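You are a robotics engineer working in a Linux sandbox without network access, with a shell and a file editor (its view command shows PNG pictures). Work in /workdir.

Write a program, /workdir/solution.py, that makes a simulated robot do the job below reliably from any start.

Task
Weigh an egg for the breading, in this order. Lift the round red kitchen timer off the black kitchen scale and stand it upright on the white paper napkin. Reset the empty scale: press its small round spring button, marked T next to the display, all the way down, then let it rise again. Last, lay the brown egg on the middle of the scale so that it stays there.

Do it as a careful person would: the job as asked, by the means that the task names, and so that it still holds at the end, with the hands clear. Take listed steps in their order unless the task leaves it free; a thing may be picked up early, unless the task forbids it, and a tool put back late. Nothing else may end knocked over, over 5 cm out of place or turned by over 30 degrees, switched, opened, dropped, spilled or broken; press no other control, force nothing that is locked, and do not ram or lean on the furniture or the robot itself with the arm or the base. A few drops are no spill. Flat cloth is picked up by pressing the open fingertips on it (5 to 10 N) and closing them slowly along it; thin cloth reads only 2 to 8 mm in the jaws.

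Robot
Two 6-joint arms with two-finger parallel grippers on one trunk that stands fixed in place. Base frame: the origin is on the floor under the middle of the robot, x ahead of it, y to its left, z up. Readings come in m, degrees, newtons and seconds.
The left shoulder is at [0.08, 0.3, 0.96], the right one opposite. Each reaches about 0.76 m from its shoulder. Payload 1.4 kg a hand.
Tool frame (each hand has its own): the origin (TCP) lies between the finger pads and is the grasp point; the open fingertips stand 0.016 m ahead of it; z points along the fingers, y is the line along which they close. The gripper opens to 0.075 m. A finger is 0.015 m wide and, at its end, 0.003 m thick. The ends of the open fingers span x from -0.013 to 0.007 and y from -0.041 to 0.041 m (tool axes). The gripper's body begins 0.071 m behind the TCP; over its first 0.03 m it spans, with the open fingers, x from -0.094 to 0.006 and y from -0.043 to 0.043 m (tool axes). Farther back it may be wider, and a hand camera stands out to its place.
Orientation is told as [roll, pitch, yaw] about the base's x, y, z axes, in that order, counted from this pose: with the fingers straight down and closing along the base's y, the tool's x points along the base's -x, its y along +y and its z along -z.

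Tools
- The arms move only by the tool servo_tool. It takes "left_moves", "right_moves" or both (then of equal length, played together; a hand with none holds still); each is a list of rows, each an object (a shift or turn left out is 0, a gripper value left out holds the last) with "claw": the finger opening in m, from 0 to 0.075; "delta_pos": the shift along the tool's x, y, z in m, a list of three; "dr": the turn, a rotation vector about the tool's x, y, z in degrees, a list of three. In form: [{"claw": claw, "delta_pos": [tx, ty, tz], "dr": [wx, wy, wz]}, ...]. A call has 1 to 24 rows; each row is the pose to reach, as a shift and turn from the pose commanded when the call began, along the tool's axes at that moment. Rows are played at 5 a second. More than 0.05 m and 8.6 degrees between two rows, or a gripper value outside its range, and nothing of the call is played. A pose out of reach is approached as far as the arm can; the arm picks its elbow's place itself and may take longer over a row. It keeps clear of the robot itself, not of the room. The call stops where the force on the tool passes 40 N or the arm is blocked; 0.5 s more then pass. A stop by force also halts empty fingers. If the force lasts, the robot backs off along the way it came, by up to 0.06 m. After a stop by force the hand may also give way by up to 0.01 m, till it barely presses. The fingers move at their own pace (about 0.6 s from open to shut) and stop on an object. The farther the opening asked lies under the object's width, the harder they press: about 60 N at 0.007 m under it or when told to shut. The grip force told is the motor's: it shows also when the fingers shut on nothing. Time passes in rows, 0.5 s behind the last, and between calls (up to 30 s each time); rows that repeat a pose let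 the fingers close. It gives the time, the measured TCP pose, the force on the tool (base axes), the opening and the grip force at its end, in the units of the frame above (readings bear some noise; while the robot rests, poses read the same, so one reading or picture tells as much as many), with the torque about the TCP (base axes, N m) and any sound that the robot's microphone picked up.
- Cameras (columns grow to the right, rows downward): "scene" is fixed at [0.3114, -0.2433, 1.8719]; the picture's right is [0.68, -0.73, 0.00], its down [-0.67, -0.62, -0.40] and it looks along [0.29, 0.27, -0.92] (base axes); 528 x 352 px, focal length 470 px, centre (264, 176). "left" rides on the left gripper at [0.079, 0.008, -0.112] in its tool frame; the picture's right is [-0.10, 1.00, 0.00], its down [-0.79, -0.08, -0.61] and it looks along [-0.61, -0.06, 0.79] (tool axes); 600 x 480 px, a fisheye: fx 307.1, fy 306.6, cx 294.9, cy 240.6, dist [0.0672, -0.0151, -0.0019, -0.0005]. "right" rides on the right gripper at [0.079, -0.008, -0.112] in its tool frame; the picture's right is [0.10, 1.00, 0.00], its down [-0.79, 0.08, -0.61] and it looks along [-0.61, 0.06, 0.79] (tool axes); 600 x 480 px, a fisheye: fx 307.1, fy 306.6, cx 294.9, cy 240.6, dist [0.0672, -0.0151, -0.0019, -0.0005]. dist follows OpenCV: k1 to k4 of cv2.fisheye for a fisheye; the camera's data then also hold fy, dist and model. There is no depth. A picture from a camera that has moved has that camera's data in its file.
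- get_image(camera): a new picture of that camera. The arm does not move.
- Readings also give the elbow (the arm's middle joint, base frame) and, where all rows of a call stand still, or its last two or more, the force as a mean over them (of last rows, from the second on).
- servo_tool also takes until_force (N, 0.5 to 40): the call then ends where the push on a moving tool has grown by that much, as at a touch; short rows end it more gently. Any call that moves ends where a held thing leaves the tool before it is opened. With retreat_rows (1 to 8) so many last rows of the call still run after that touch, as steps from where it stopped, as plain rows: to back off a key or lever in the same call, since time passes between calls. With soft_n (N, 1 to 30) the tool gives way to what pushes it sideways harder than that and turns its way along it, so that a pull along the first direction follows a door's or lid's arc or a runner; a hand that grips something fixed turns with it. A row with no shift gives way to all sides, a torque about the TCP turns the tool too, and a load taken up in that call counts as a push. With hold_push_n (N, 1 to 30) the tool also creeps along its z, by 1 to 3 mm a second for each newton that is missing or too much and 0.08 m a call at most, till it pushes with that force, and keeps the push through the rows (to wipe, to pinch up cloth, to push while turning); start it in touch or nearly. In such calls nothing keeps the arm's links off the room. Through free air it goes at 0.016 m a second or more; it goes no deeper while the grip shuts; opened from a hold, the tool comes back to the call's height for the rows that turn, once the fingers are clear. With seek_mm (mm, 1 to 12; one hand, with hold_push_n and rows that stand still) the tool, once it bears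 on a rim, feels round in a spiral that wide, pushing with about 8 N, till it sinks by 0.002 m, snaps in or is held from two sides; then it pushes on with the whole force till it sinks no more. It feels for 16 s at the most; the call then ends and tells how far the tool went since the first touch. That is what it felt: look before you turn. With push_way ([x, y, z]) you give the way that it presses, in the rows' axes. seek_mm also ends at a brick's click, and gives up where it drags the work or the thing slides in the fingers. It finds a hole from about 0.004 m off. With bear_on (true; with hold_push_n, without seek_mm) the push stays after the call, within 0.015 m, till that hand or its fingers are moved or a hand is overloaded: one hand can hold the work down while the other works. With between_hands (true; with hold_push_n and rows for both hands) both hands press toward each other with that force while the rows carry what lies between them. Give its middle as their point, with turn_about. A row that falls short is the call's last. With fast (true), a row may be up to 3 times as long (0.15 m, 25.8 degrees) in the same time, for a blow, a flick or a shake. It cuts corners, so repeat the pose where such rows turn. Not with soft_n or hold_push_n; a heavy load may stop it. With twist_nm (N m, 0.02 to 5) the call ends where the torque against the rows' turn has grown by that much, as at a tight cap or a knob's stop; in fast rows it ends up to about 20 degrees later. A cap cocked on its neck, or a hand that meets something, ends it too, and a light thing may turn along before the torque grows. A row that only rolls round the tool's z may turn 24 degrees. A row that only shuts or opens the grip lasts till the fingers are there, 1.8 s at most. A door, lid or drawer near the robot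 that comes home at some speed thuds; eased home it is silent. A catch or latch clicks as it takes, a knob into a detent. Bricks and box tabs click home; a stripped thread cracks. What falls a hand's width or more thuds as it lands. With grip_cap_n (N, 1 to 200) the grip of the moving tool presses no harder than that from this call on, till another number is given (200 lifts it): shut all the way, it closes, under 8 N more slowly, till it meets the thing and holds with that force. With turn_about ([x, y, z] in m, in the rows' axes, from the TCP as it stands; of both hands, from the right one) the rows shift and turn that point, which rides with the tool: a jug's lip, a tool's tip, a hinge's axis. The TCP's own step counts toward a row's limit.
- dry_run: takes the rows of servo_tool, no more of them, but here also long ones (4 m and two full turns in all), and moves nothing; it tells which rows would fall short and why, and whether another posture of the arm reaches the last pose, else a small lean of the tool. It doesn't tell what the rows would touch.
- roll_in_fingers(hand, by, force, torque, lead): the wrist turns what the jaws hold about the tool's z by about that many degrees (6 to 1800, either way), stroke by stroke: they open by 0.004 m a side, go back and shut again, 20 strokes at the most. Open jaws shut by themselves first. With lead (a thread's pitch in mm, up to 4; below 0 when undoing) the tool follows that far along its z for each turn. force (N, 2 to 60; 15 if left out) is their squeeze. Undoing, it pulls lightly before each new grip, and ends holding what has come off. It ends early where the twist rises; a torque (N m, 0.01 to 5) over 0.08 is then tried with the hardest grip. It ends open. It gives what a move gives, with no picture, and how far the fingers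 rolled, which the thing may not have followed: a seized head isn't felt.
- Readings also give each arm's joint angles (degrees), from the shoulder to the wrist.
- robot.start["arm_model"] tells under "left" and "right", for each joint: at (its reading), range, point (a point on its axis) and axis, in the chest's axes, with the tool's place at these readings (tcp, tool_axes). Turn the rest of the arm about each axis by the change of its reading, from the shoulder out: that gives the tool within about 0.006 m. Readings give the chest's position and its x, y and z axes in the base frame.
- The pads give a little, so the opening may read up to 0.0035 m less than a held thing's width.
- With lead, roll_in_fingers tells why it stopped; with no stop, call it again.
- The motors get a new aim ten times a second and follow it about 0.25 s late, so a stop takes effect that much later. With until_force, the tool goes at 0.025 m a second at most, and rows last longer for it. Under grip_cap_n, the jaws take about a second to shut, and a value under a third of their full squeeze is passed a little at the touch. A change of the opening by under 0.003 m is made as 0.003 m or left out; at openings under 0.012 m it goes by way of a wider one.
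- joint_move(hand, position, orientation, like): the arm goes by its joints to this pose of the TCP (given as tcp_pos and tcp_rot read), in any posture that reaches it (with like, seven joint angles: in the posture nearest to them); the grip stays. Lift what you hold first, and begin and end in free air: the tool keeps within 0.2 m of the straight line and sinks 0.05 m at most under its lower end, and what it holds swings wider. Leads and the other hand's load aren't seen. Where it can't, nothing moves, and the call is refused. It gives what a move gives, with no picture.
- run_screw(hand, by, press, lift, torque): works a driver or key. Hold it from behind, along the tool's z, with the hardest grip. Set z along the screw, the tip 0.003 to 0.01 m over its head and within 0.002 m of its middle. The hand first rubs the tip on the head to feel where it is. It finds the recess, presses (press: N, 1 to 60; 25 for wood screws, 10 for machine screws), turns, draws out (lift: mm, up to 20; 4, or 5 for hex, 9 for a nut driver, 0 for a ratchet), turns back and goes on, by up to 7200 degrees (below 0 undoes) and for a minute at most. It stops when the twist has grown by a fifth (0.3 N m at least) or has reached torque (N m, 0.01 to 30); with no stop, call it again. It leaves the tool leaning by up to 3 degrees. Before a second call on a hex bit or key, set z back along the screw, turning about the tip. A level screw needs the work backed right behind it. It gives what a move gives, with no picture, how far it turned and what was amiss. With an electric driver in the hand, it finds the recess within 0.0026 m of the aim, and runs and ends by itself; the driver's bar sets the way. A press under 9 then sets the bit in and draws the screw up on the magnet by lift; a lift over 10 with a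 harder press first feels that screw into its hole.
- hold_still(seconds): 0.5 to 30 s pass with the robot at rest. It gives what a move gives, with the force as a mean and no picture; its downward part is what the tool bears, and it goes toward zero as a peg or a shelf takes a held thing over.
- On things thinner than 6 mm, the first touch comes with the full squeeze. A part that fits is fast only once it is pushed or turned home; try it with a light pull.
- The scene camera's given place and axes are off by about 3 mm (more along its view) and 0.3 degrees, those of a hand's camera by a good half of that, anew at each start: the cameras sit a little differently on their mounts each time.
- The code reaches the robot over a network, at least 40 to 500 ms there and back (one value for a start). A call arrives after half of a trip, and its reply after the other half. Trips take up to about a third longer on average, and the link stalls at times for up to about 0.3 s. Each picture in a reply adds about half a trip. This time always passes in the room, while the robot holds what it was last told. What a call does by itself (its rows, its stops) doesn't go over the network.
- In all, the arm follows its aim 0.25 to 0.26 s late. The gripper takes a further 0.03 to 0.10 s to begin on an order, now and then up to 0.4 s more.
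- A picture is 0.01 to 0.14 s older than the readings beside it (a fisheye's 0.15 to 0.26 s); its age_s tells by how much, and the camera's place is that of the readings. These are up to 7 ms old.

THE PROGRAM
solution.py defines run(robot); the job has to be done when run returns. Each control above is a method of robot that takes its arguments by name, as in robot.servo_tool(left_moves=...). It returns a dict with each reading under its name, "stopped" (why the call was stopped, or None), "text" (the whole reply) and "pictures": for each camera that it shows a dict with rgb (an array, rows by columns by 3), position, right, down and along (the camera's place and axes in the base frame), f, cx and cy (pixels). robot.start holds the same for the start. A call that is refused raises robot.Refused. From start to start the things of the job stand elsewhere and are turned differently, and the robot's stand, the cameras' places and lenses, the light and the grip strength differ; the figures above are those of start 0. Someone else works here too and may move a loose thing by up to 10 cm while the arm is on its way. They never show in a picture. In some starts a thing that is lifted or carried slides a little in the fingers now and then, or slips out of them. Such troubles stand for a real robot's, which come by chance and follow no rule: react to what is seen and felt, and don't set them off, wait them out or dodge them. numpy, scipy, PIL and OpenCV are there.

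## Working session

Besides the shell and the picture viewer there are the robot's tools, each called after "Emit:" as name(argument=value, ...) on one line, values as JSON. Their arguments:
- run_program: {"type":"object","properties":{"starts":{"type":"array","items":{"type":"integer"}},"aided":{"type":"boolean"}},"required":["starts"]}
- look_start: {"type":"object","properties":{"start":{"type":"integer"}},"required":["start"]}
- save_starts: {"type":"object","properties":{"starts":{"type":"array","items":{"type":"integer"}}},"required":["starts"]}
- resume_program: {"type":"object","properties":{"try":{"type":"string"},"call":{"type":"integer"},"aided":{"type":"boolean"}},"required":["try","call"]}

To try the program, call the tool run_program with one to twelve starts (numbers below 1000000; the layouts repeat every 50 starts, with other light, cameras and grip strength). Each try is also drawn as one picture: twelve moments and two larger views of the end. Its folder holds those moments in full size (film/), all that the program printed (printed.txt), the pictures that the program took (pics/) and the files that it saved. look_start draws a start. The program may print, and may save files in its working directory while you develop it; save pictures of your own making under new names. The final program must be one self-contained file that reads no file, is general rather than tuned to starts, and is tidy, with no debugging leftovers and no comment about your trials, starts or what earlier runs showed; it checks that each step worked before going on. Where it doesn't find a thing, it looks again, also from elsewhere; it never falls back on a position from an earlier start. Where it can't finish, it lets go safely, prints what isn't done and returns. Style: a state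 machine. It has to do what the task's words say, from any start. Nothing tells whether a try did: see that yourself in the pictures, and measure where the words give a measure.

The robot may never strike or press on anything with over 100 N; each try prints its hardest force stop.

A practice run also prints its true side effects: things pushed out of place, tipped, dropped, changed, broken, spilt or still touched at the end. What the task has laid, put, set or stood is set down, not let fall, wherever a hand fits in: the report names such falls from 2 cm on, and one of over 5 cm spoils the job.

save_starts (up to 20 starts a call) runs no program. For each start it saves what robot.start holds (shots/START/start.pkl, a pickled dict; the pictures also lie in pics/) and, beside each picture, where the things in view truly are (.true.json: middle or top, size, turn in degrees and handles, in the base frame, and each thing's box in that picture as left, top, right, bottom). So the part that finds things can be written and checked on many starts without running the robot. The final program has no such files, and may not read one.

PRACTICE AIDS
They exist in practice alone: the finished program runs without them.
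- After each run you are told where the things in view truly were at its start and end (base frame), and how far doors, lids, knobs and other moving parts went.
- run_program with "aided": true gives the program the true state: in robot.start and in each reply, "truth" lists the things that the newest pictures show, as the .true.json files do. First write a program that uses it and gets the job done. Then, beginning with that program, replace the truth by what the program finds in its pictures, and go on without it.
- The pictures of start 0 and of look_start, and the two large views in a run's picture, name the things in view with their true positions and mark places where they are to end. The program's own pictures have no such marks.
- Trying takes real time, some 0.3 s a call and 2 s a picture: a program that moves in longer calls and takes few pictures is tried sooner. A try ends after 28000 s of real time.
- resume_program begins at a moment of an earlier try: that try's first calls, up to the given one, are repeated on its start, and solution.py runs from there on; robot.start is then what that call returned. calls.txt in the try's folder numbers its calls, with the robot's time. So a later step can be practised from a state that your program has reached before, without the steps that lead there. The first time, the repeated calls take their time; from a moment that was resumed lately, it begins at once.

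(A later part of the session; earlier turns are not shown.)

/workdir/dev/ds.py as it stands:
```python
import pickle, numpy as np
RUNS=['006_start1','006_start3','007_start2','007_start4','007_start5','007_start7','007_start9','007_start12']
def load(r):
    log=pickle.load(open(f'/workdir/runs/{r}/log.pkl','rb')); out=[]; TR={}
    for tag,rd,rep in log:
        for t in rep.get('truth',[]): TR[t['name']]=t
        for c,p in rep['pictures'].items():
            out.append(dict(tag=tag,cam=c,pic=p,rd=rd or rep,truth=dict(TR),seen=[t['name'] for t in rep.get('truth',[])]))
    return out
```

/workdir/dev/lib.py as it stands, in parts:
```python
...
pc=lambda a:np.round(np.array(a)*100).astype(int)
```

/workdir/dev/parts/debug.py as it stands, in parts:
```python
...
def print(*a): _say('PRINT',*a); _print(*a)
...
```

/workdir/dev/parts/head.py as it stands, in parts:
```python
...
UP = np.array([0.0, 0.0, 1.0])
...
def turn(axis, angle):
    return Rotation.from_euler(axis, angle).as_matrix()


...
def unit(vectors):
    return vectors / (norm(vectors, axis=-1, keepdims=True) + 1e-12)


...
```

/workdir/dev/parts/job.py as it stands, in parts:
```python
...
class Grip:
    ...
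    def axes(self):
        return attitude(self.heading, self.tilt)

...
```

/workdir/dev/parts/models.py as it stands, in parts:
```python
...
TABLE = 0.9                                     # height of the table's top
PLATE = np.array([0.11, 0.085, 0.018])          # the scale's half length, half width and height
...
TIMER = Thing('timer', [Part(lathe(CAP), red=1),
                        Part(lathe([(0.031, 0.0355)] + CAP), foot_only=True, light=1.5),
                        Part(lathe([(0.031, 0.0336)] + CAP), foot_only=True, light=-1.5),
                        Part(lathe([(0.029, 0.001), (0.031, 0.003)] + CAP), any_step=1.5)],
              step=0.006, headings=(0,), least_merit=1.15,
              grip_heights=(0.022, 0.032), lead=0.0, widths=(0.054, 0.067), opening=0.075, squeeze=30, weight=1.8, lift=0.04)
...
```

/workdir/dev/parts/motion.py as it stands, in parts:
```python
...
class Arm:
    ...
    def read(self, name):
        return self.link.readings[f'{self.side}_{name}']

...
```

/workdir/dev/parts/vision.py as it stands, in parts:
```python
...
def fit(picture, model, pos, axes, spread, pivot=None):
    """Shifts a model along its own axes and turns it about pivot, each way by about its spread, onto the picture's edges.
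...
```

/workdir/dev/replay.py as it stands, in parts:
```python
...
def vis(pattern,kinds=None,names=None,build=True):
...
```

```bash
cd /workdir; cat dev/parts/debug.py dev/parts/fault.py; ls runs | tail -12; cat dev/replay.py dev/sumr.py dev/sub.py dev/mont.py
```

```text
# ======== development add-on
import pickle, time as _time, traceback
_LOG=[]; _TR={}
def _pc(a): return np.round(np.array(a)*100).astype(int).tolist()
def _mm(a): return np.round(np.array(a)*1e3,1).tolist()
_TXT=[]
def _say(*a): _TXT.append(' '.join(str(x) for x in a))
_call=Link.call
def _c(s,control,**a):
    r=_call(s,control,**a)
    for t in r.get('truth',[]): _TR[t['name']]=t
    _LOG.append((control,a,dict(r),dict(_TR)))
    for l in r['text'].split('\n'):
        if l.strip() and not any(l.startswith(k) for k in ('left','right','time','chest','taken','truth','stops so')): _say('     TEXT',len(_LOG),l[:200])
    return r
Link.call=_c
_NAMES={'timer':'kitchen timer','egg':'egg','napkin':'paper napkin','scale':'kitchen scale'}
def _tr(n):
    t=_TR.get(_NAMES[n]); return f"{n}@{t['centre']} y{t.get('yaw')} t{t.get('tilt')}" if t else ''
def _wrap(cls,name,after):
    f=getattr(cls,name) if not isinstance(cls,dict) else cls[name]
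    def g(*a,**k):
        r=f(*a,**k); after(r,*a,**k); return r
    g.__name__=name
    if isinstance(cls,dict): cls[name]=g
    else: setattr(cls,name,g)
def _go(r,h,pos,axes,**k):
    p,R=h.pose(); _say(f"  #{len(_LOG)} t{h.link.readings['time']} go {h.side} {np.round(pos,3).tolist()} err{_mm(p-pos)} bend{np.degrees(h.aim[2]):.0f} tilt{np.degrees(np.arccos(-R[2,2])):.0f} hd{np.degrees(h.heading()):.0f} op{h.read('opening')}",_tr(h.held.name) if h.held else '')
_wrap(Hand,'go',_go)
_wrap(Arm,'push',lambda r,h,pos,axes,**k:_say(f"  #{len(_LOG)} push err{_mm(h.read_pose()[0]-pos)} z{h.read_pose()[0][2]} F{h.read('force')}",_tr(h.held.name) if h.held else _TR.get('kitchen scale tare button',{}).get('now')))
_wrap(Hand,'locate',lambda r,h,*a:_say(f"    locate {r} shift{_mm(h.shift)} twist{np.round(Rotation.from_matrix(h.twist).as_rotvec(degrees=True),1).tolist()}",_LAST[0]))
_wrap(Hand,'calibrate',lambda r,h:_say('    mount',_mm(h.mount),_LAST[0]))
_wrap(Hand,'seize',lambda r,h,*a:_say('    seize',h.read('opening'),_mm(h.foot),_tr(h.held.name)))
_wrap(Job,'watch_load',lambda r,j,h:_say('    load',_mm(h.foot),np.round(h.held_foot(),4).tolist(),_LAST[0],_tr(h.held.name)))
_LAST=['']
def _fit(r,*a,**k):
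    import sys; who=sys._getframe(2).f_code.co_name
    if a and who in('follow','watch_load','<listcomp>','locate'): _rec(who,a[0],[t.name for t in (SCALE,NAPKIN,TIMER,EGG) if t.model is a[1]][0],([np.array(x) for x in a[2:]],k),r)
    _LAST[0]=f"{np.round(r.pos,4).tolist()} hd{np.degrees(r.heading):.0f} like{r.likeness:.2f} sup{_pc(r.support)} n{r.seen.astype(int).tolist()}"
_wrap(globals(),'fit',_fit)
_VIS=[]
def _rec(kind,pic,name,args,r): _VIS.append((kind,len(_LOG)-1,pic.origin.copy(),pic.axes.copy(),np.packbits(pic.clear>0.5),name,args,None if r is None else (r.pos.copy(),r.axes.copy(),r.support,r.likeness)))
def _search(r,pic,thing,*a):
    _rec('search',pic,thing.name,a,r)
    if r is not None: _fit(r)
    _say('    search',thing.name,_LAST[0] if r is not None else 'NONE',_tr(thing.name))
_wrap(globals(),'search',_search)
_follow=Job.follow
def _fo(j,h,t,**k):
    try: _follow(j,h,t,**k)
    finally: _say('    follow',_LAST[0],_tr(t.name))
Job.follow=_fo
_wrap(Job,'choose_grip',lambda g,j,t:_say(f"    grip {g.hand.side} cost{g.cost:.1f} hd{np.degrees(g.heading):.0f} tilt{np.degrees(g.tilt):.0f} h{g.height:.3f} goal{_mm(g.goal)} {g.onto.name}"))
_STATES=[]
for _n in ('survey','take','put','tare','confirm','recover','give_up'):
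    def _mk(n,f):
        def g(j): _say('STATE',n,j.link.readings['time']); _STATES.append(n[:2] if n not in('take','tare') else n); return f(j)
        g.__name__=n; return g
    setattr(Job,_n,_mk(_n,getattr(Job,_n)))
_print=print
def print(*a): _say('PRINT',*a); _print(*a)
def run(robot):
    for t in robot.start.get('truth',[]): _TR[t['name']]=t
    try: Job(robot).run()
    except Exception: _say(traceback.format_exc()); _print(traceback.format_exc()[-600:])
    finally:
        _print(' '.join(_STATES)); open('trace.txt','w').write('\n'.join(_TXT)+'\n'); pickle.dump((dict(robot.start),_LOG),open('log.pkl','wb')); pickle.dump(_VIS,open('vis.pkl','wb'))


# ======== fault injection (development)
import random as _rnd, os as _os
_rnd.seed(_os.urandom(8))
_F=_rnd.choice(FAULTS); _done=set()
_c1=Link.call
_JOB=[]
_init=Job.__init__
def _i(j,robot): _init(j,robot); _JOB.append(j); _print('FAULT',_F); _say('PRINT FAULT',_F)
Job.__init__=_i
_WHERE=_rnd.uniform(*DROP)
def _c2(s,control,**a):
    j=_JOB[0]
    for h in j.hands:
        k=h.side+'_moves'
        if control=='servo_tool' and k in a and h.held is not None and 'drop'+h.held.name in _F and 'drop'+h.held.name not in _done and 'claw' not in a[k][0]:
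            p,R=h.pose(); goal=j.place(j.grip.onto,j.grip.goal); src=j.seen[h.held].pos
            for n,row in enumerate(a[k]):
                q=h.held_foot()+R@row['delta_pos']
                if norm((q-src)[:2])>_WHERE*norm((goal-src)[:2]):
                    _done.add('drop'+h.held.name); rows=[dict(r) for r in a[k][:n+2]]
                    for r in rows[n:]: r['claw']=0.075
                    _say('PRINT drop at',np.round(q,3)); r=_c1(s,control,**{k:rows}); r=dict(r); r['stopped']='let fall'; return r
    r=_c1(s,control,**a)
    if control=='get_image' and a['camera']=='scene' and 'blind' in _F:
        r=dict(r); sh=dict(r['pictures']['scene']); sh['rgb']=sh['rgb']*0+90; r['pictures']={'scene':sh}
    return r
Link.call=_c2
def _shift(state,name,thing,d):
    f=getattr(Job,state)
    def g(j):
        if name in _F and name not in _done and (state=='tare' or j.thing is (TIMER if thing is NAPKIN else EGG)):
            _done.add(name); v=d*level(_rnd.uniform(0,6.28)); j.seen[thing].pos=j.seen[thing].pos+v
            j.seen[thing].axes=turn('z',_rnd.uniform(-.2,.2))@j.seen[thing].axes; _say('PRINT shifted',thing.name,_mm(v))
        return f(j)
    g.__name__=state; setattr(Job,state,g)
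_shift('put','napkin',NAPKIN,0.09); _shift('take','eggmove',EGG,0.09); _shift('tare','scale1',SCALE,0.06); _shift('put','scale2',SCALE,0.07)
013_start19
013_start2
013_start52
013_start57
013_start58
013_start62
014_start50
014_start51
014_start53
014_start54
014_start55
014_start56
exec(open('/workdir/dev/lib.py').read())
def runlog(r):
    return pickle.load(open(f'/workdir/runs/{r}/log.pkl','rb'))
import glob
TH={t.name:t for t in (SCALE,NAPKIN,TIMER,EGG)}
FULL={'timer':'kitchen timer','egg':'egg','napkin':'paper napkin','scale':'kitchen scale'}
def vis(pattern,kinds=None,names=None,build=True):
    for d in sorted(glob.glob(f'/workdir/runs/{pattern}')):
        try: V=pickle.load(open(d+'/vis.pkl','rb'))
        except FileNotFoundError: continue
        st,log=runlog(d.split('/')[-1])
        for kind,i,o,ax,clear,name,args,res in V:
            if kind=='<listcomp>': kind='watch_load'
            if kinds and kind not in kinds or names and name not in names: continue
            c,a,r,T=log[i]; sh=r['pictures'][a['camera']]; pic=None
            if build:
                pic=Picture(sh); pic.origin,pic.axes=o,ax; pic.clear=np.unpackbits(clear)[:pic.clear.size].reshape(pic.clear.shape).astype(np.float32)
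            yield dict(run=d.split('/')[-1],i=i+1,kind=kind,cam=a['camera'],pic=pic,rgb=sh['rgb'],thing=TH[name],args=args,res=res,truth=T.get(FULL[name]),T=T)
import sys,glob,re,pickle,numpy as np
for d in sorted(glob.glob(f'/workdir/runs/{sys.argv[1]}_*'),key=lambda s:int(s.split('start')[1])):
    try: L=open(d+'/trace.txt').read().split('\n')
    except FileNotFoundError: continue
    st,log=pickle.load(open(d+'/log.pkl','rb'))
    go=[l for l in L if ' go ' in l]
    bend=min(int(re.search(r'bend(-?\d+)',l).group(1)) for l in go)
    errs=[np.linalg.norm(eval(re.search(r'err(\[.*?\])',l).group(1))) for l in go]
    grips=[]; last=None
    for l in L:
        if l.startswith('    grip'): last=l.split()
        if l.startswith('    seize'): grips.append(f"{last[1][0]}:{last[4]}/{last[3]}/w{l.split()[1]}")
    ev=[]
    # unheld moves of things, and slides
    prev={}
    for i,(c,a,r,T) in enumerate(log):
        for n,k in (('T','kitchen timer'),('E','egg'),('N','paper napkin'),('S','kitchen scale')):
            if k not in T: continue
            p=np.array(T[k]['centre'])
            if 'left_tcp_pos' in r: rd=r
            if i==0: continue
            dist=min(np.linalg.norm(np.array(rd[s+'_tcp_pos'])-p) for s in ('left','right'))
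            if n in prev and np.linalg.norm(p-prev[n][0])>0.008 and min(dist,prev[n][1])>0.04: ev.append(f"{n}moved#{i+1}:{np.linalg.norm(p-prev[n][0])*1e3:.0f}@{prev[n][1]*1e3:.0f}>{dist*1e3:.0f}")
            prev[n]=(p,dist)
    loads=[eval(re.search(r'load (\[.*?\])',l).group(1)) for l in L if l.startswith('    load')]
    print(d.split('/')[-1],f'minbend{bend} maxerr{max(errs):.0f}',' '.join(grips),' '.join(ev))
    for l in L:
        if l.startswith('PRINT') and 'is done' not in l or 'TEXT' in l and 'heard: click' not in l: print('     ',l.strip()[:170])
def sub(p,*pairs):
    p='/workdir/dev/parts/'+p+'.py'
    s=open(p).read()
    for a,b in pairs:
        assert s.count(a)==1,(p,a,s.count(a))
        s=s.replace(a,b)
    open(p,'w').write(s)
import sys
from PIL import Image
def mont(files,out,cols=3,scale=1.0):
    ims=[Image.open(f).convert('RGB') if isinstance(f,str) else Image.fromarray(f) for f in files]
    w=max(i.width for i in ims); h=max(i.height for i in ims)
    W=Image.new('RGB',(w*cols,h*((len(ims)+cols-1)//cols)))
    for k,i in enumerate(ims): W.paste(i,((k%cols)*w,(k//cols)*h))
    if scale!=1: W=W.resize((int(W.width*scale),int(W.height*scale)),Image.LANCZOS)
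    W.save(out)
if __name__=='__main__':
    mont(sys.argv[4:],sys.argv[1],int(sys.argv[2]),float(sys.argv[3]))
```

```bash
cd /workdir; for s in 51 53 56; do echo == $s; grep -n -A14 'drop at' runs/014_start$s/trace.txt | cut -c1-230 | head -40; done; ls runs/014_start51 runs/014_start51/pics | head -60
```

```text
== 51
34:PRINT drop at [ 0.586 -0.123  0.94 ]
35-PRINT put: the right arm was stopped: let fall
36-STATE recover 45.5
37-  #28 t49.7 go right [0.553, -0.144, 1.024] err[-2.2, -1.1, 1.8] bend71 tilt51 hd17 op0.0747 
38-STATE survey 49.7
39-  #29 t54.1 go right [0.244, -0.484, 1.05] err[-2.9, -0.1, -0.7] bend79 tilt14 hd-45 op0.0747 
40-    search scale [0.5916, -0.0024, 0.9] hd1 like0.79 sup[95, 100] n[63, 24] scale@[0.59, 0.0, 0.909] y-90.0 t0
41-    search napkin [0.5712, -0.2222, 0.9] hd123 like0.97 sup[96] n[46] napkin@[0.568, -0.222, 0.901] yNone tNone
42-    search timer NONE timer@[0.586, -0.102, 0.929] y-93.0 t29
43-    search timer [0.5889, -0.1179, 0.9] hd0 like0.88 sup[75, 73, 27, 62] n[24, 11, 11, 24] timer@[0.586, -0.102, 0.929] y-93.0 t29
44-    search timer [0.5889, -0.1179, 0.9] hd0 like0.88 sup[75, 73, 27, 62] n[24, 11, 11, 24] timer@[0.586, -0.102, 0.929] y-93.0 t29
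45-STATE take 54.1
46-    grip right cost0.8 hd19 tilt36 h0.022 goal[0.0, 0.0, 0.0] napkin
47-    grip right cost0.8 hd19 tilt36 h0.022 goal[0.0, 0.0, 0.0] napkin
48-  #31 t59.6 go right [0.496, -0.15, 1.03] err[-1.1, -1.6, 1.2] bend61 tilt36 hd19 op0.0747 
== 53
31:PRINT drop at [ 0.55  -0.089  0.939]
32-PRINT put: the right arm was stopped: let fall
33-STATE recover 30.5
34-  #23 t34.1 go right [0.511, -0.113, 0.998] err[-0.4, -1.5, 3.2] bend74 tilt45 hd21 op0.0749 
35-STATE survey 34.1
36-  #24 t35.2 go right [0.484, -0.125, 1.03] err[-1.9, -1.9, 4.7] bend76 tilt45 hd20 op0.0749 
37-  #25 t39.2 go right [0.244, -0.484, 1.05] err[-1.2, 2.8, -3.8] bend78 tilt14 hd-45 op0.0749 
38-    search scale [0.5427, 0.003, 0.9] hd1 like0.86 sup[95, 100] n[61, 24] scale@[0.54, 0.0, 0.909] y-90.0 t0
39-    search napkin [0.5238, -0.2175, 0.9] hd123 like0.97 sup[90] n[41] napkin@[0.518, -0.222, 0.901] yNone tNone
40-    search timer NONE timer@[0.539, -0.101, 0.929] y-92.0 t29
41-    search timer [0.5441, -0.1136, 0.9] hd0 like0.90 sup[83, 75, 17, 92] n[24, 12, 12, 24] timer@[0.539, -0.101, 0.929] y-92.0 t29
42-    search timer [0.544, -0.1182, 0.9] hd0 like0.91 sup[96, 42, 17, 83] n[24, 12, 12, 24] timer@[0.539, -0.101, 0.929] y-92.0 t29
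43-STATE take 39.2
44-    grip right cost0.5 hd21 tilt28 h0.022 goal[0.0, 0.0, 0.0] napkin
45-    grip right cost0.5 hd21 tilt28 h0.022 goal[0.0, 0.0, 0.0] napkin
== 56
33:PRINT drop at [ 0.593 -0.085  0.934]
34-PRINT put: the right arm was stopped: let fall
35-STATE recover 36.4
36-  #25 t40.1 go right [0.557, -0.113, 0.998] err[-0.3, -1.3, 1.9] bend75 tilt55 hd20 op0.0749 
37-STATE survey 40.1
38-  #26 t41.1 go right [0.528, -0.125, 1.03] err[-0.1, -0.7, 4.2] bend78 tilt56 hd20 op0.0749 
39-  #27 t45.3 go right [0.244, -0.484, 1.05] err[-1.9, -1.2, 1.7] bend75 tilt15 hd-45 op0.0749 
40-    search scale [0.5894, 0.0042, 0.9] hd-0 like0.88 sup[99, 100] n[67, 24] scale@[0.59, 0.0, 0.909] y-90.0 t0
41-    search napkin [0.5688, -0.2159, 0.9] hd123 like0.99 sup[92] n[52] napkin@[0.568, -0.222, 0.901] yNone tNone
42-    search timer NONE timer@[0.587, -0.111, 0.926] y-96.0 t22
43-    search timer [0.5877, -0.1167, 0.9] hd0 like0.97 sup[100, 0, 55, 75] n[24, 11, 11, 24] timer@[0.587, -0.111, 0.926] y-96.0 t22
44-    search timer [0.587, -0.1167, 0.9] hd0 like0.97 sup[100, 0, 55, 79] n[24, 11, 11, 24] timer@[0.587, -0.111, 0.926] y-96.0 t22
45-STATE take 45.3
46-    grip right cost0.9 hd19 tilt38 h0.022 goal[0.0, 0.0, 0.0] napkin
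47-    grip right cost0.9 hd19 tilt38 h0.022 goal[0.0, 0.0, 0.0] napkin
runs/014_start51:
calls.txt
film
film.png
log.pkl
pics
printed.txt
solution.py
trace.txt
vis.pkl

runs/014_start51/pics:
000_left.json
000_left.png
000_right.json
000_right.png
000_scene.json
000_scene.png
007_scene.json
007_scene.png
010_right.json
010_right.png
012_right.json
012_right.png
015_right.json
015_right.png
017_right.json
017_right.png
019_right.json
019_right.png
022_right.json
022_right.png
030_right.json
030_right.png
039_scene.json
039_scene.png
043_right.json
043_right.png
047_scene.json
047_scene.png
051_right.json
051_right.png
055_scene.json
055_scene.png
059_right.json
059_right.png
063_scene.json
063_scene.png
067_right.json
067_right.png
071_scene.json
071_scene.png
075_right.json
075_right.png
079_scene.json
079_scene.png
```

```bash
cd /workdir; sed -n 45,62p runs/014_start51/trace.txt | cut -c1-220; ls runs/014_start53/pics runs/014_start56/pics | grep png | tr '\n' ' '; python3 dev/mont.py /tmp/m.png 2 1.0 runs/014_start51/pics/039_scene.png runs/014_start51/pics/043_right.png $(ls runs/014_start53/pics/*_right.png | tail -1) $(ls runs/014_start56/pics/*_right.png | tail -1)
```

```text
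STATE take 54.1
    grip right cost0.8 hd19 tilt36 h0.022 goal[0.0, 0.0, 0.0] napkin
    grip right cost0.8 hd19 tilt36 h0.022 goal[0.0, 0.0, 0.0] napkin
  #31 t59.6 go right [0.496, -0.15, 1.03] err[-1.1, -1.6, 1.2] bend61 tilt36 hd19 op0.0747 
  #32 t61.7 go right [0.532, -0.137, 0.992] err[0.2, -0.7, 0.7] bend58 tilt36 hd19 op0.0747 
    search timer NONE timer@[0.586, -0.102, 0.929] y-93.0 t29
PRINT take: the right hand does not see the timer where it was
STATE recover 61.7
STATE survey 61.7
  #34 t64.2 go right [0.497, -0.15, 1.03] err[-0.1, -0.0, -1.1] bend62 tilt36 hd19 op0.0747 
  #35 t68.2 go right [0.244, -0.484, 1.05] err[-1.8, -0.5, 0.7] bend79 tilt14 hd-45 op0.0747 
    search scale [0.5917, -0.0024, 0.9] hd1 like0.79 sup[95, 100] n[63, 24] scale@[0.59, 0.0, 0.909] y-90.0 t0
    search napkin [0.5712, -0.2222, 0.9] hd123 like0.97 sup[96] n[46] napkin@[0.568, -0.222, 0.901] yNone tNone
    search timer [0.5901, -0.1182, 0.9] hd0 like0.89 sup[83, 73, 27, 62] n[24, 11, 11, 24] timer@[0.586, -0.102, 0.929] y-93.0 t29
    search timer [0.589, -0.1188, 0.9] hd0 like0.90 sup[83, 73, 27, 58] n[24, 11, 11, 24] timer@[0.586, -0.102, 0.929] y-93.0 t29
STATE take 68.2
    grip right cost0.8 hd19 tilt36 h0.022 goal[0.0, 0.0, 0.0] napkin
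    grip right cost0.8 hd19 tilt36 h0.022 goal[0.0, 0.0, 0.0] napkin
000_left.png 000_right.png 000_scene.png 004_scene.png 006_right.png 009_right.png 012_right.png 014_right.png 016_right.png 019_right.png 024_right.png 033_scene.png 037_right.png 041_scene.png 045_right.png 049_scene.png 053_right.png 057_scene.png 061_right.png 065_scene.png 069_right.png 073_scene.png 000_left.png 000_right.png 000_scene.png 007_scene.png 010_right.png 012_right.png 015_right.png 017_right.png 019_right.png 022_right.png 027_right.png 036_scene.png 040_right.png 044_scene.png 048_right.png 052_scene.png 056_right.png 060_scene.png 064_right.png 068_scene.png 072_right.png 076_scene.png 
```

View /tmp/m.png

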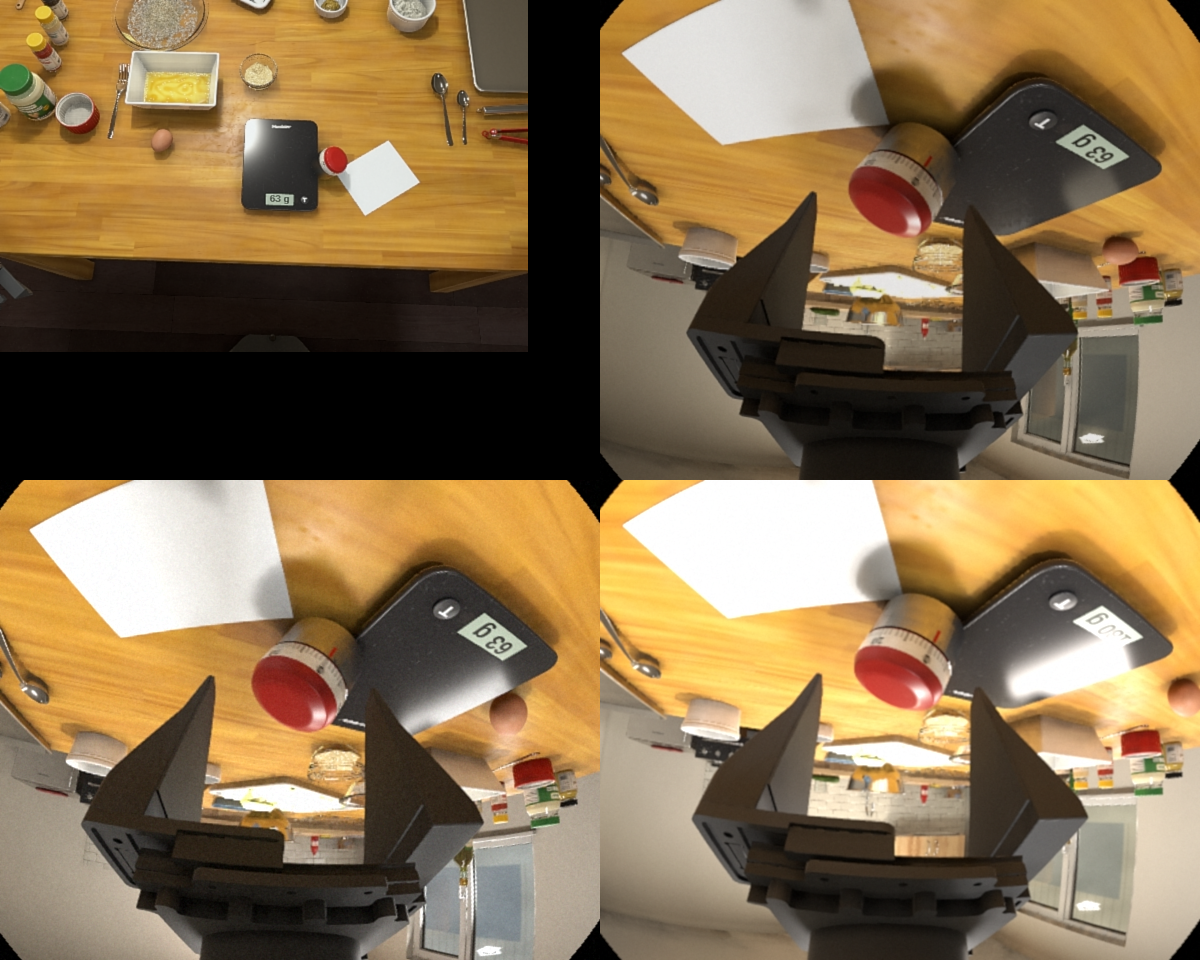

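```bash
cd /workdir; cat dev/lib.py; cat > dev/t18.py <<'EOF'
exec(open('/workdir/dev/replay.py').read())
import sys
def scale_of(T):
    t=T['kitchen scale']; return np.r_[t['centre'][:2],TABLE], turn('z',np.radians(t['yaw']+90))
for v in vis(sys.argv[1],['search'],['timer']):
    if v['cam']=='scene': continue
    sp,sa=scale_of(v['T']); around=v['args'][0]; up=v['res']
    pos=up[0] if up is not None else around
    inner=PLATE[:2]-0.021
    local=((pos-sp)@sa)[:2]; out=local-np.clip(local,-inner,inner)
    if norm(out)<0.005 or norm(out)>0.08: continue
    outward=sa[:,:2]@unit(out)
    lean=Rotation.from_rotvec(0.45*np.cross(UP,outward)).as_matrix()
    cap=np.r_[pos[:2],TABLE+0.062]
    s=fit(v['pic'],TIMER.model,cap-0.055*lean[:,2],lean,[0.008,0.008,0.004,0.15,0.15,0],pivot=cap-0.02*lean[:,2])
    t=v['truth']
    print(v['run'],v['i'],f"out{norm(out)*1e3:.0f} up {'None' if up is None else round(up[3]+up[2][0],2)} lean m{s.merit:.2f} sup{np.round(s.support,2)} tilt{np.degrees(np.arccos(s.axes[2,2])):.0f} dir{np.degrees(np.arctan2(s.axes[1,2],s.axes[0,2])):.0f} c{np.round(s.pos+0.0165*s.axes[:,2],3)} low{(s.pos[2]-0.029*norm(s.axes[:2,2])-TABLE)*1e3:.0f} true{t['centre']} t{t.get('tilt')}")
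EOF
python3 dev/t18.py '01[234]*' 2>&1 | tail -70
```

```text
import sys,pickle,json,time; sys.path.insert(0,'/workdir/dev')
from ds import *; from mont import mont
for f in ('head','vision','models','motion','hand','job'):
    try: exec(compile(open(f'/workdir/dev/parts/{f}.py').read(),f+'.py','exec'))
    except FileNotFoundError: pass
np.set_printoptions(precision=1,suppress=True,linewidth=200)
def shot(i):
    s=pickle.load(open(f'/workdir/shots/{i}/start.pkl','rb')); T={}
    for c in ('scene','left','right'):
        for t in json.load(open(f'/workdir/shots/{i}/pics/000_{c}.true.json'))['things']: T[t['name']]=t
    return s,T
def show(im,pic,model,pos,axes,col=(0,255,255),k=1):
    for part in model:
        pts=part.edge(pic,pos,axes)[0]@axes.T+pos
        for u in pic.project(pts): cv2.circle(im,tuple(np.round(((u+.5)*k-.5)*16).astype(int).tolist()),14,col,-1,cv2.LINE_AA,4)
def rpose(x):
    rd=x['rd']; s=x['cam']
    return np.array(rd[s+'_tcp_pos']),Rotation.from_euler('xyz',rd[s+'_tcp_rot'],degrees=True).as_matrix()@FINGERS_DOWN,rd[s+'_opening']
def mounts(d):
    out={}
    for tag,side in (('cal','right'),('egg0','left')):
        x=[x for x in d if x['tag']==tag][-1]; p,R,w=rpose(x)
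        out[side]=-(fit(Picture(x['pic']),[Part(f,light=-2) for f in fingers(FINGERTIP,w)],p,R,[.002]*3+[0]*3).pos-p)@R
    return out
def handpic(x,m):
    p,R,w=rpose(x); pic=Picture(x['pic']); pic.origin=pic.origin+R@m[x['cam']]
    for c in fingers(FINGER,w)+[np.array(PALM)]: pic.hide(c@R.T+p,3)
    return pic,p,R

def located(x,m):
    pic,p,R=handpic(x,m); S=np.array(x['truth']['kitchen scale']['centre'])-[0,0,.009]
    f=fit(pic,SCALE.model,S,np.eye(3),[.008]*3+[.05]*3,pivot=p); E=f.axes.T
    pic.origin=S+E@(pic.origin-f.pos); pic.axes=E@pic.axes
    return pic,S+E@(p-f.pos),E@R,f,turn('z',np.arctan2(-R[0,1],R[1,1]))
pc=lambda a:np.round(np.array(a)*100).astype(int)
014_start50 33 out13 up 1.88 lean m1.88 sup[1.  0.8 0.6 0.5] tilt0 dir130 c[ 0.6 -0.1  0.9] low19 true[0.602, -0.039, 0.935] t0
014_start51 33 out54 up None lean m1.94 sup[1.  0.8 0.6 0.8] tilt29 dir-89 c[ 0.6 -0.1  0.9] low-4 true[0.586, -0.102, 0.929] t29
014_start51 39 out55 up None lean m1.94 sup[1.  0.9 0.6 0.8] tilt29 dir-89 c[ 0.6 -0.1  0.9] low-4 true[0.586, -0.102, 0.929] t29
014_start51 45 out55 up None lean m1.94 sup[1.  0.9 0.6 0.8] tilt29 dir-89 c[ 0.6 -0.1  0.9] low-4 true[0.586, -0.102, 0.929] t29
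014_start51 51 out55 up None lean m1.94 sup[1.  0.8 0.7 0.8] tilt29 dir-89 c[ 0.6 -0.1  0.9] low-4 true[0.586, -0.102, 0.929] t29
014_start51 57 out54 up None lean m1.94 sup[1.  0.9 0.6 0.8] tilt29 dir-89 c[ 0.6 -0.1  0.9] low-4 true[0.586, -0.102, 0.929] t29
014_start53 29 out54 up None lean m1.96 sup[1.  0.9 0.3 0.8] tilt29 dir-90 c[ 0.5 -0.1  0.9] low-3 true[0.539, -0.101, 0.929] t29
014_start53 35 out54 up None lean m1.96 sup[1.  0.9 0.3 0.8] tilt29 dir-90 c[ 0.5 -0.1  0.9] low-2 true[0.539, -0.101, 0.929] t29
014_start53 41 out50 up None lean m1.96 sup[1.  0.9 0.3 0.8] tilt29 dir-89 c[ 0.5 -0.1  0.9] low-3 true[0.539, -0.101, 0.929] t29
014_start53 47 out50 up None lean m1.96 sup[1.  0.9 0.3 0.8] tilt29 dir-90 c[ 0.5 -0.1  0.9] low-2 true[0.539, -0.101, 0.929] t29
014_start53 53 out51 up None lean m1.95 sup[1.  0.9 0.3 0.7] tilt29 dir-89 c[ 0.5 -0.1  0.9] low-3 true[0.539, -0.101, 0.929] t29
014_start54 29 out65 up 1.91 lean m1.91 sup[1.  0.7 0.6 0.6] tilt1 dir77 c[ 0.5 -0.1  0.9] low-7 true[0.532, -0.074, 0.918] t1
014_start54 31 out65 up 1.89 lean m1.89 sup[1.  0.9 0.6 0.6] tilt1 dir77 c[ 0.5 -0.1  0.9] low0 true[0.532, -0.074, 0.918] t1
014_start55 29 out57 up 1.22 lean m1.99 sup[1.  0.6 0.5 0.8] tilt19 dir-91 c[ 0.5 -0.1  0.9] low-5 true[0.536, -0.064, 0.926] t20
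014_start55 31 out57 up None lean m1.97 sup[1.  0.8 0.5 0.8] tilt19 dir-91 c[ 0.5 -0.1  0.9] low1 true[0.536, -0.064, 0.926] t20
014_start55 37 out54 up 1.19 lean m1.98 sup[1.  0.8 0.5 0.8] tilt19 dir-90 c[ 0.5 -0.1  0.9] low1 true[0.536, -0.064, 0.926] t20
014_start55 39 out54 up None lean m1.98 sup[1.  0.9 0.5 0.7] tilt20 dir-91 c[ 0.5 -0.1  0.9] low2 true[0.536, -0.064, 0.926] t20
014_start55 45 out66 up 1.19 lean m1.98 sup[1.  0.7 0.5 0.8] tilt19 dir-90 c[ 0.5 -0.1  0.9] low3 true[0.536, -0.064, 0.926] t20
014_start55 47 out67 up 1.2 lean m1.98 sup[1.  0.6 0.6 0.8] tilt19 dir-90 c[ 0.5 -0.1  0.9] low-4 true[0.536, -0.064, 0.926] t20
014_start55 49 out74 up 1.26 lean m1.98 sup[1.  0.7 0.5 0.8] tilt19 dir-90 c[ 0.5 -0.1  0.9] low-7 true[0.536, -0.064, 0.926] t20
014_start55 51 out74 up 1.24 lean m1.98 sup[1.  0.6 0.5 0.8] tilt19 dir-90 c[ 0.5 -0.1  0.9] low-8 true[0.536, -0.064, 0.926] t20
014_start55 62 out69 up 1.21 lean m1.98 sup[1.  0.7 0.6 0.8] tilt19 dir-87 c[ 0.5 -0.1  0.9] low-6 true[0.543, -0.066, 0.926] t20
014_start55 64 out69 up 1.21 lean m1.98 sup[1.  0.6 0.6 0.8] tilt19 dir-87 c[ 0.5 -0.1  0.9] low-7 true[0.543, -0.066, 0.926] t20
014_start56 31 out53 up None lean m1.90 sup[1.  0.9 0.6 0.7] tilt21 dir-87 c[ 0.6 -0.1  0.9] low-3 true[0.587, -0.111, 0.926] t22
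014_start56 37 out52 up None lean m1.91 sup[1.  0.9 0.7 0.8] tilt21 dir-87 c[ 0.6 -0.1  0.9] low-2 true[0.587, -0.111, 0.926] t22
014_start56 43 out53 up None lean m1.90 sup[1.  0.9 0.7 0.7] tilt21 dir-87 c[ 0.6 -0.1  0.9] low-2 true[0.587, -0.111, 0.926] t22
014_start56 49 out53 up None lean m1.89 sup[1.  0.9 0.7 0.7] tilt21 dir-86 c[ 0.6 -0.1  0.9] low-3 true[0.587, -0.111, 0.926] t22
014_start56 55 out53 up None lean m1.91 sup[1.  0.9 0.7 0.8] tilt21 dir-87 c[ 0.6 -0.1  0.9] low-2 true[0.587, -0.111, 0.926] t22
```

```bash
cd /workdir; cat > dev/t19.py <<'EOF'
exec(open('/workdir/dev/replay.py').read())
import sys
for v in vis(sys.argv[1],['search'],['timer']):
    if v['cam']=='scene': continue
    around=v['args'][0]; up=v['res']
    pos=up[0] if up is not None else around
    t0=time.time()
    s=fit(v['pic'],TIMER.model,pos,np.eye(3),[0.006,0.006,0.006,0.25,0.25,0],pivot=pos+0.055*UP)
    t=v['truth']
    print(v['run'],v['i'],f"up {'None' if up is None else round(up[3]+up[2][0],2)} lean m{s.merit:.2f} sup{pc(s.support)} tilt{np.degrees(np.arccos(s.axes[2,2])):.0f} dir{np.degrees(np.arctan2(s.axes[1,2],s.axes[0,2])):.0f} err{1e3*(s.pos+0.0165*s.axes[:,2]-t['centre'])} low{(s.pos[2]-0.029*norm(s.axes[:2,2])-TABLE)*1e3:.0f} t{t.get('tilt')} {time.time()-t0:.2f}s")
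EOF
python3 dev/t19.py '01[34]*' 2>&1 | awk 'NR%2==0' | tail -50
```

```text
013_start102 13 up 1.75 lean m1.75 sup[100  90 100  76] tilt0 dir136 err[ 0.1  1.6 -1. ] low17 t0 0.11s
013_start17 11 up 1.94 lean m1.94 sup[100  95  71  46] tilt1 dir107 err[ 5.1 -2.8 -1. ] low17 t0 0.10s
013_start19 11 up 1.78 lean m1.77 sup[93 85 75 59] tilt0 dir30 err[ 7.  -5.1 -1.1] low17 t0 0.11s
013_start2 13 up 1.75 lean m1.76 sup[93 90 81 64] tilt0 dir-179 err[ 3.6  0.1 -1.3] low17 t0 0.10s
013_start52 11 up 1.73 lean m1.73 sup[100  90 100  83] tilt1 dir158 err[ 9.9  3.9 -1.2] low17 t0 0.11s
013_start57 11 up 1.72 lean m1.72 sup[90 90 90 59] tilt0 dir119 err[-3.6 -1.6 -0.2] low18 t0 0.11s
013_start58 11 up 1.63 lean m1.63 sup[90 85 90 63] tilt0 dir113 err[ 4.  -1.   0.5] low19 t0 0.11s
013_start62 11 up 1.84 lean m1.84 sup[100  95  86  77] tilt1 dir-171 err[ 4.  -1.4 -0.6] low18 t0 0.11s
014_start50 11 up 1.82 lean m1.82 sup[100  86  86  71] tilt1 dir158 err[ 5.5  4.6 -1. ] low17 t0 0.10s
014_start50 33 up 1.88 lean m1.88 sup[100  85  57  47] tilt1 dir113 err[-11.1 -38.9   0.8] low19 t0 0.10s
014_start50 37 up 1.82 lean m1.82 sup[100  95  75  62] tilt0 dir107 err[ 4.7  2.6 -0.8] low17 t0 0.10s
014_start51 11 up 1.79 lean m1.79 sup[100  90  86  70] tilt1 dir172 err[ 5.5 -0.8 -0.9] low17 t0 0.10s
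014_start51 33 up None lean m1.94 sup[100  90  57  84] tilt29 dir-89 err[ 2.1  0.7 -4.5] low-4 t29 0.10s
014_start51 45 up None lean m1.94 sup[100  86  57  81] tilt29 dir-89 err[ 3.  -1.5 -4.8] low-4 t29 0.10s
014_start51 57 up None lean m1.94 sup[100  82  59  84] tilt29 dir-89 err[ 1.9  1.2 -4.6] low-4 t29 0.10s
014_start53 11 up 1.84 lean m1.84 sup[ 95 100  67  60] tilt0 dir105 err[ 4.5  4.1 -0.8] low18 t0 0.10s
014_start53 35 up None lean m1.95 sup[100  95  32  76] tilt29 dir-90 err[ 1.2  6.7 -3.1] low-3 t29 0.10s
014_start53 47 up None lean m1.96 sup[100  91  26  74] tilt29 dir-90 err[ 0.6  5.9 -3. ] low-2 t29 0.11s
014_start54 9 up 1.85 lean m1.85 sup[ 95 100  76  70] tilt0 dir91 err[ 9.5 -2.  -0.7] low18 t0 0.11s
014_start54 29 up 1.91 lean m1.91 sup[100  86  64  61] tilt1 dir79 err[11.5 -5.9 -8.5] low-8 t1 0.10s
014_start55 9 up 1.78 lean m1.78 sup[93 90 75 59] tilt0 dir99 err[ 5.8 -8.3 -0.9] low18 t0 0.10s
014_start55 29 up 1.22 lean m1.99 sup[100  68  50  82] tilt19 dir-91 err[  5.6 -12.7  -6.6] low-6 t20 0.08s
014_start55 37 up 1.19 lean m1.98 sup[100  83  48  79] tilt19 dir-90 err[  6.  -11.7  -0.1] low1 t20 0.09s
014_start55 45 up 1.19 lean m1.98 sup[100  62  50  76] tilt19 dir-90 err[  5.7 -11.2   2.4] low3 t20 0.10s
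014_start55 49 up 1.26 lean m1.98 sup[100  67  54  77] tilt19 dir-90 err[  4.6 -12.   -8.3] low-7 t20 0.10s
014_start55 62 up 1.21 lean m1.98 sup[100  78  57  81] tilt19 dir-86 err[  4.2 -12.2  -6.6] low-6 t20 0.10s
014_start56 11 up 1.73 lean m1.75 sup[95 90 86 61] tilt1 dir105 err[ 3.1  5.7 -0.7] low17 t0 0.10s
014_start56 31 up None lean m1.90 sup[98 91 64 74] tilt21 dir-87 err[-3.1 10.1 -3.1] low-3 t22 0.11s
014_start56 43 up None lean m1.90 sup[98 91 64 74] tilt21 dir-87 err[-2.6  9.9 -2.6] low-2 t22 0.10s
014_start56 55 up None lean m1.91 sup[98 95 67 78] tilt21 dir-87 err[-2.2  7.  -2.7] low-3 t22 0.11s
```

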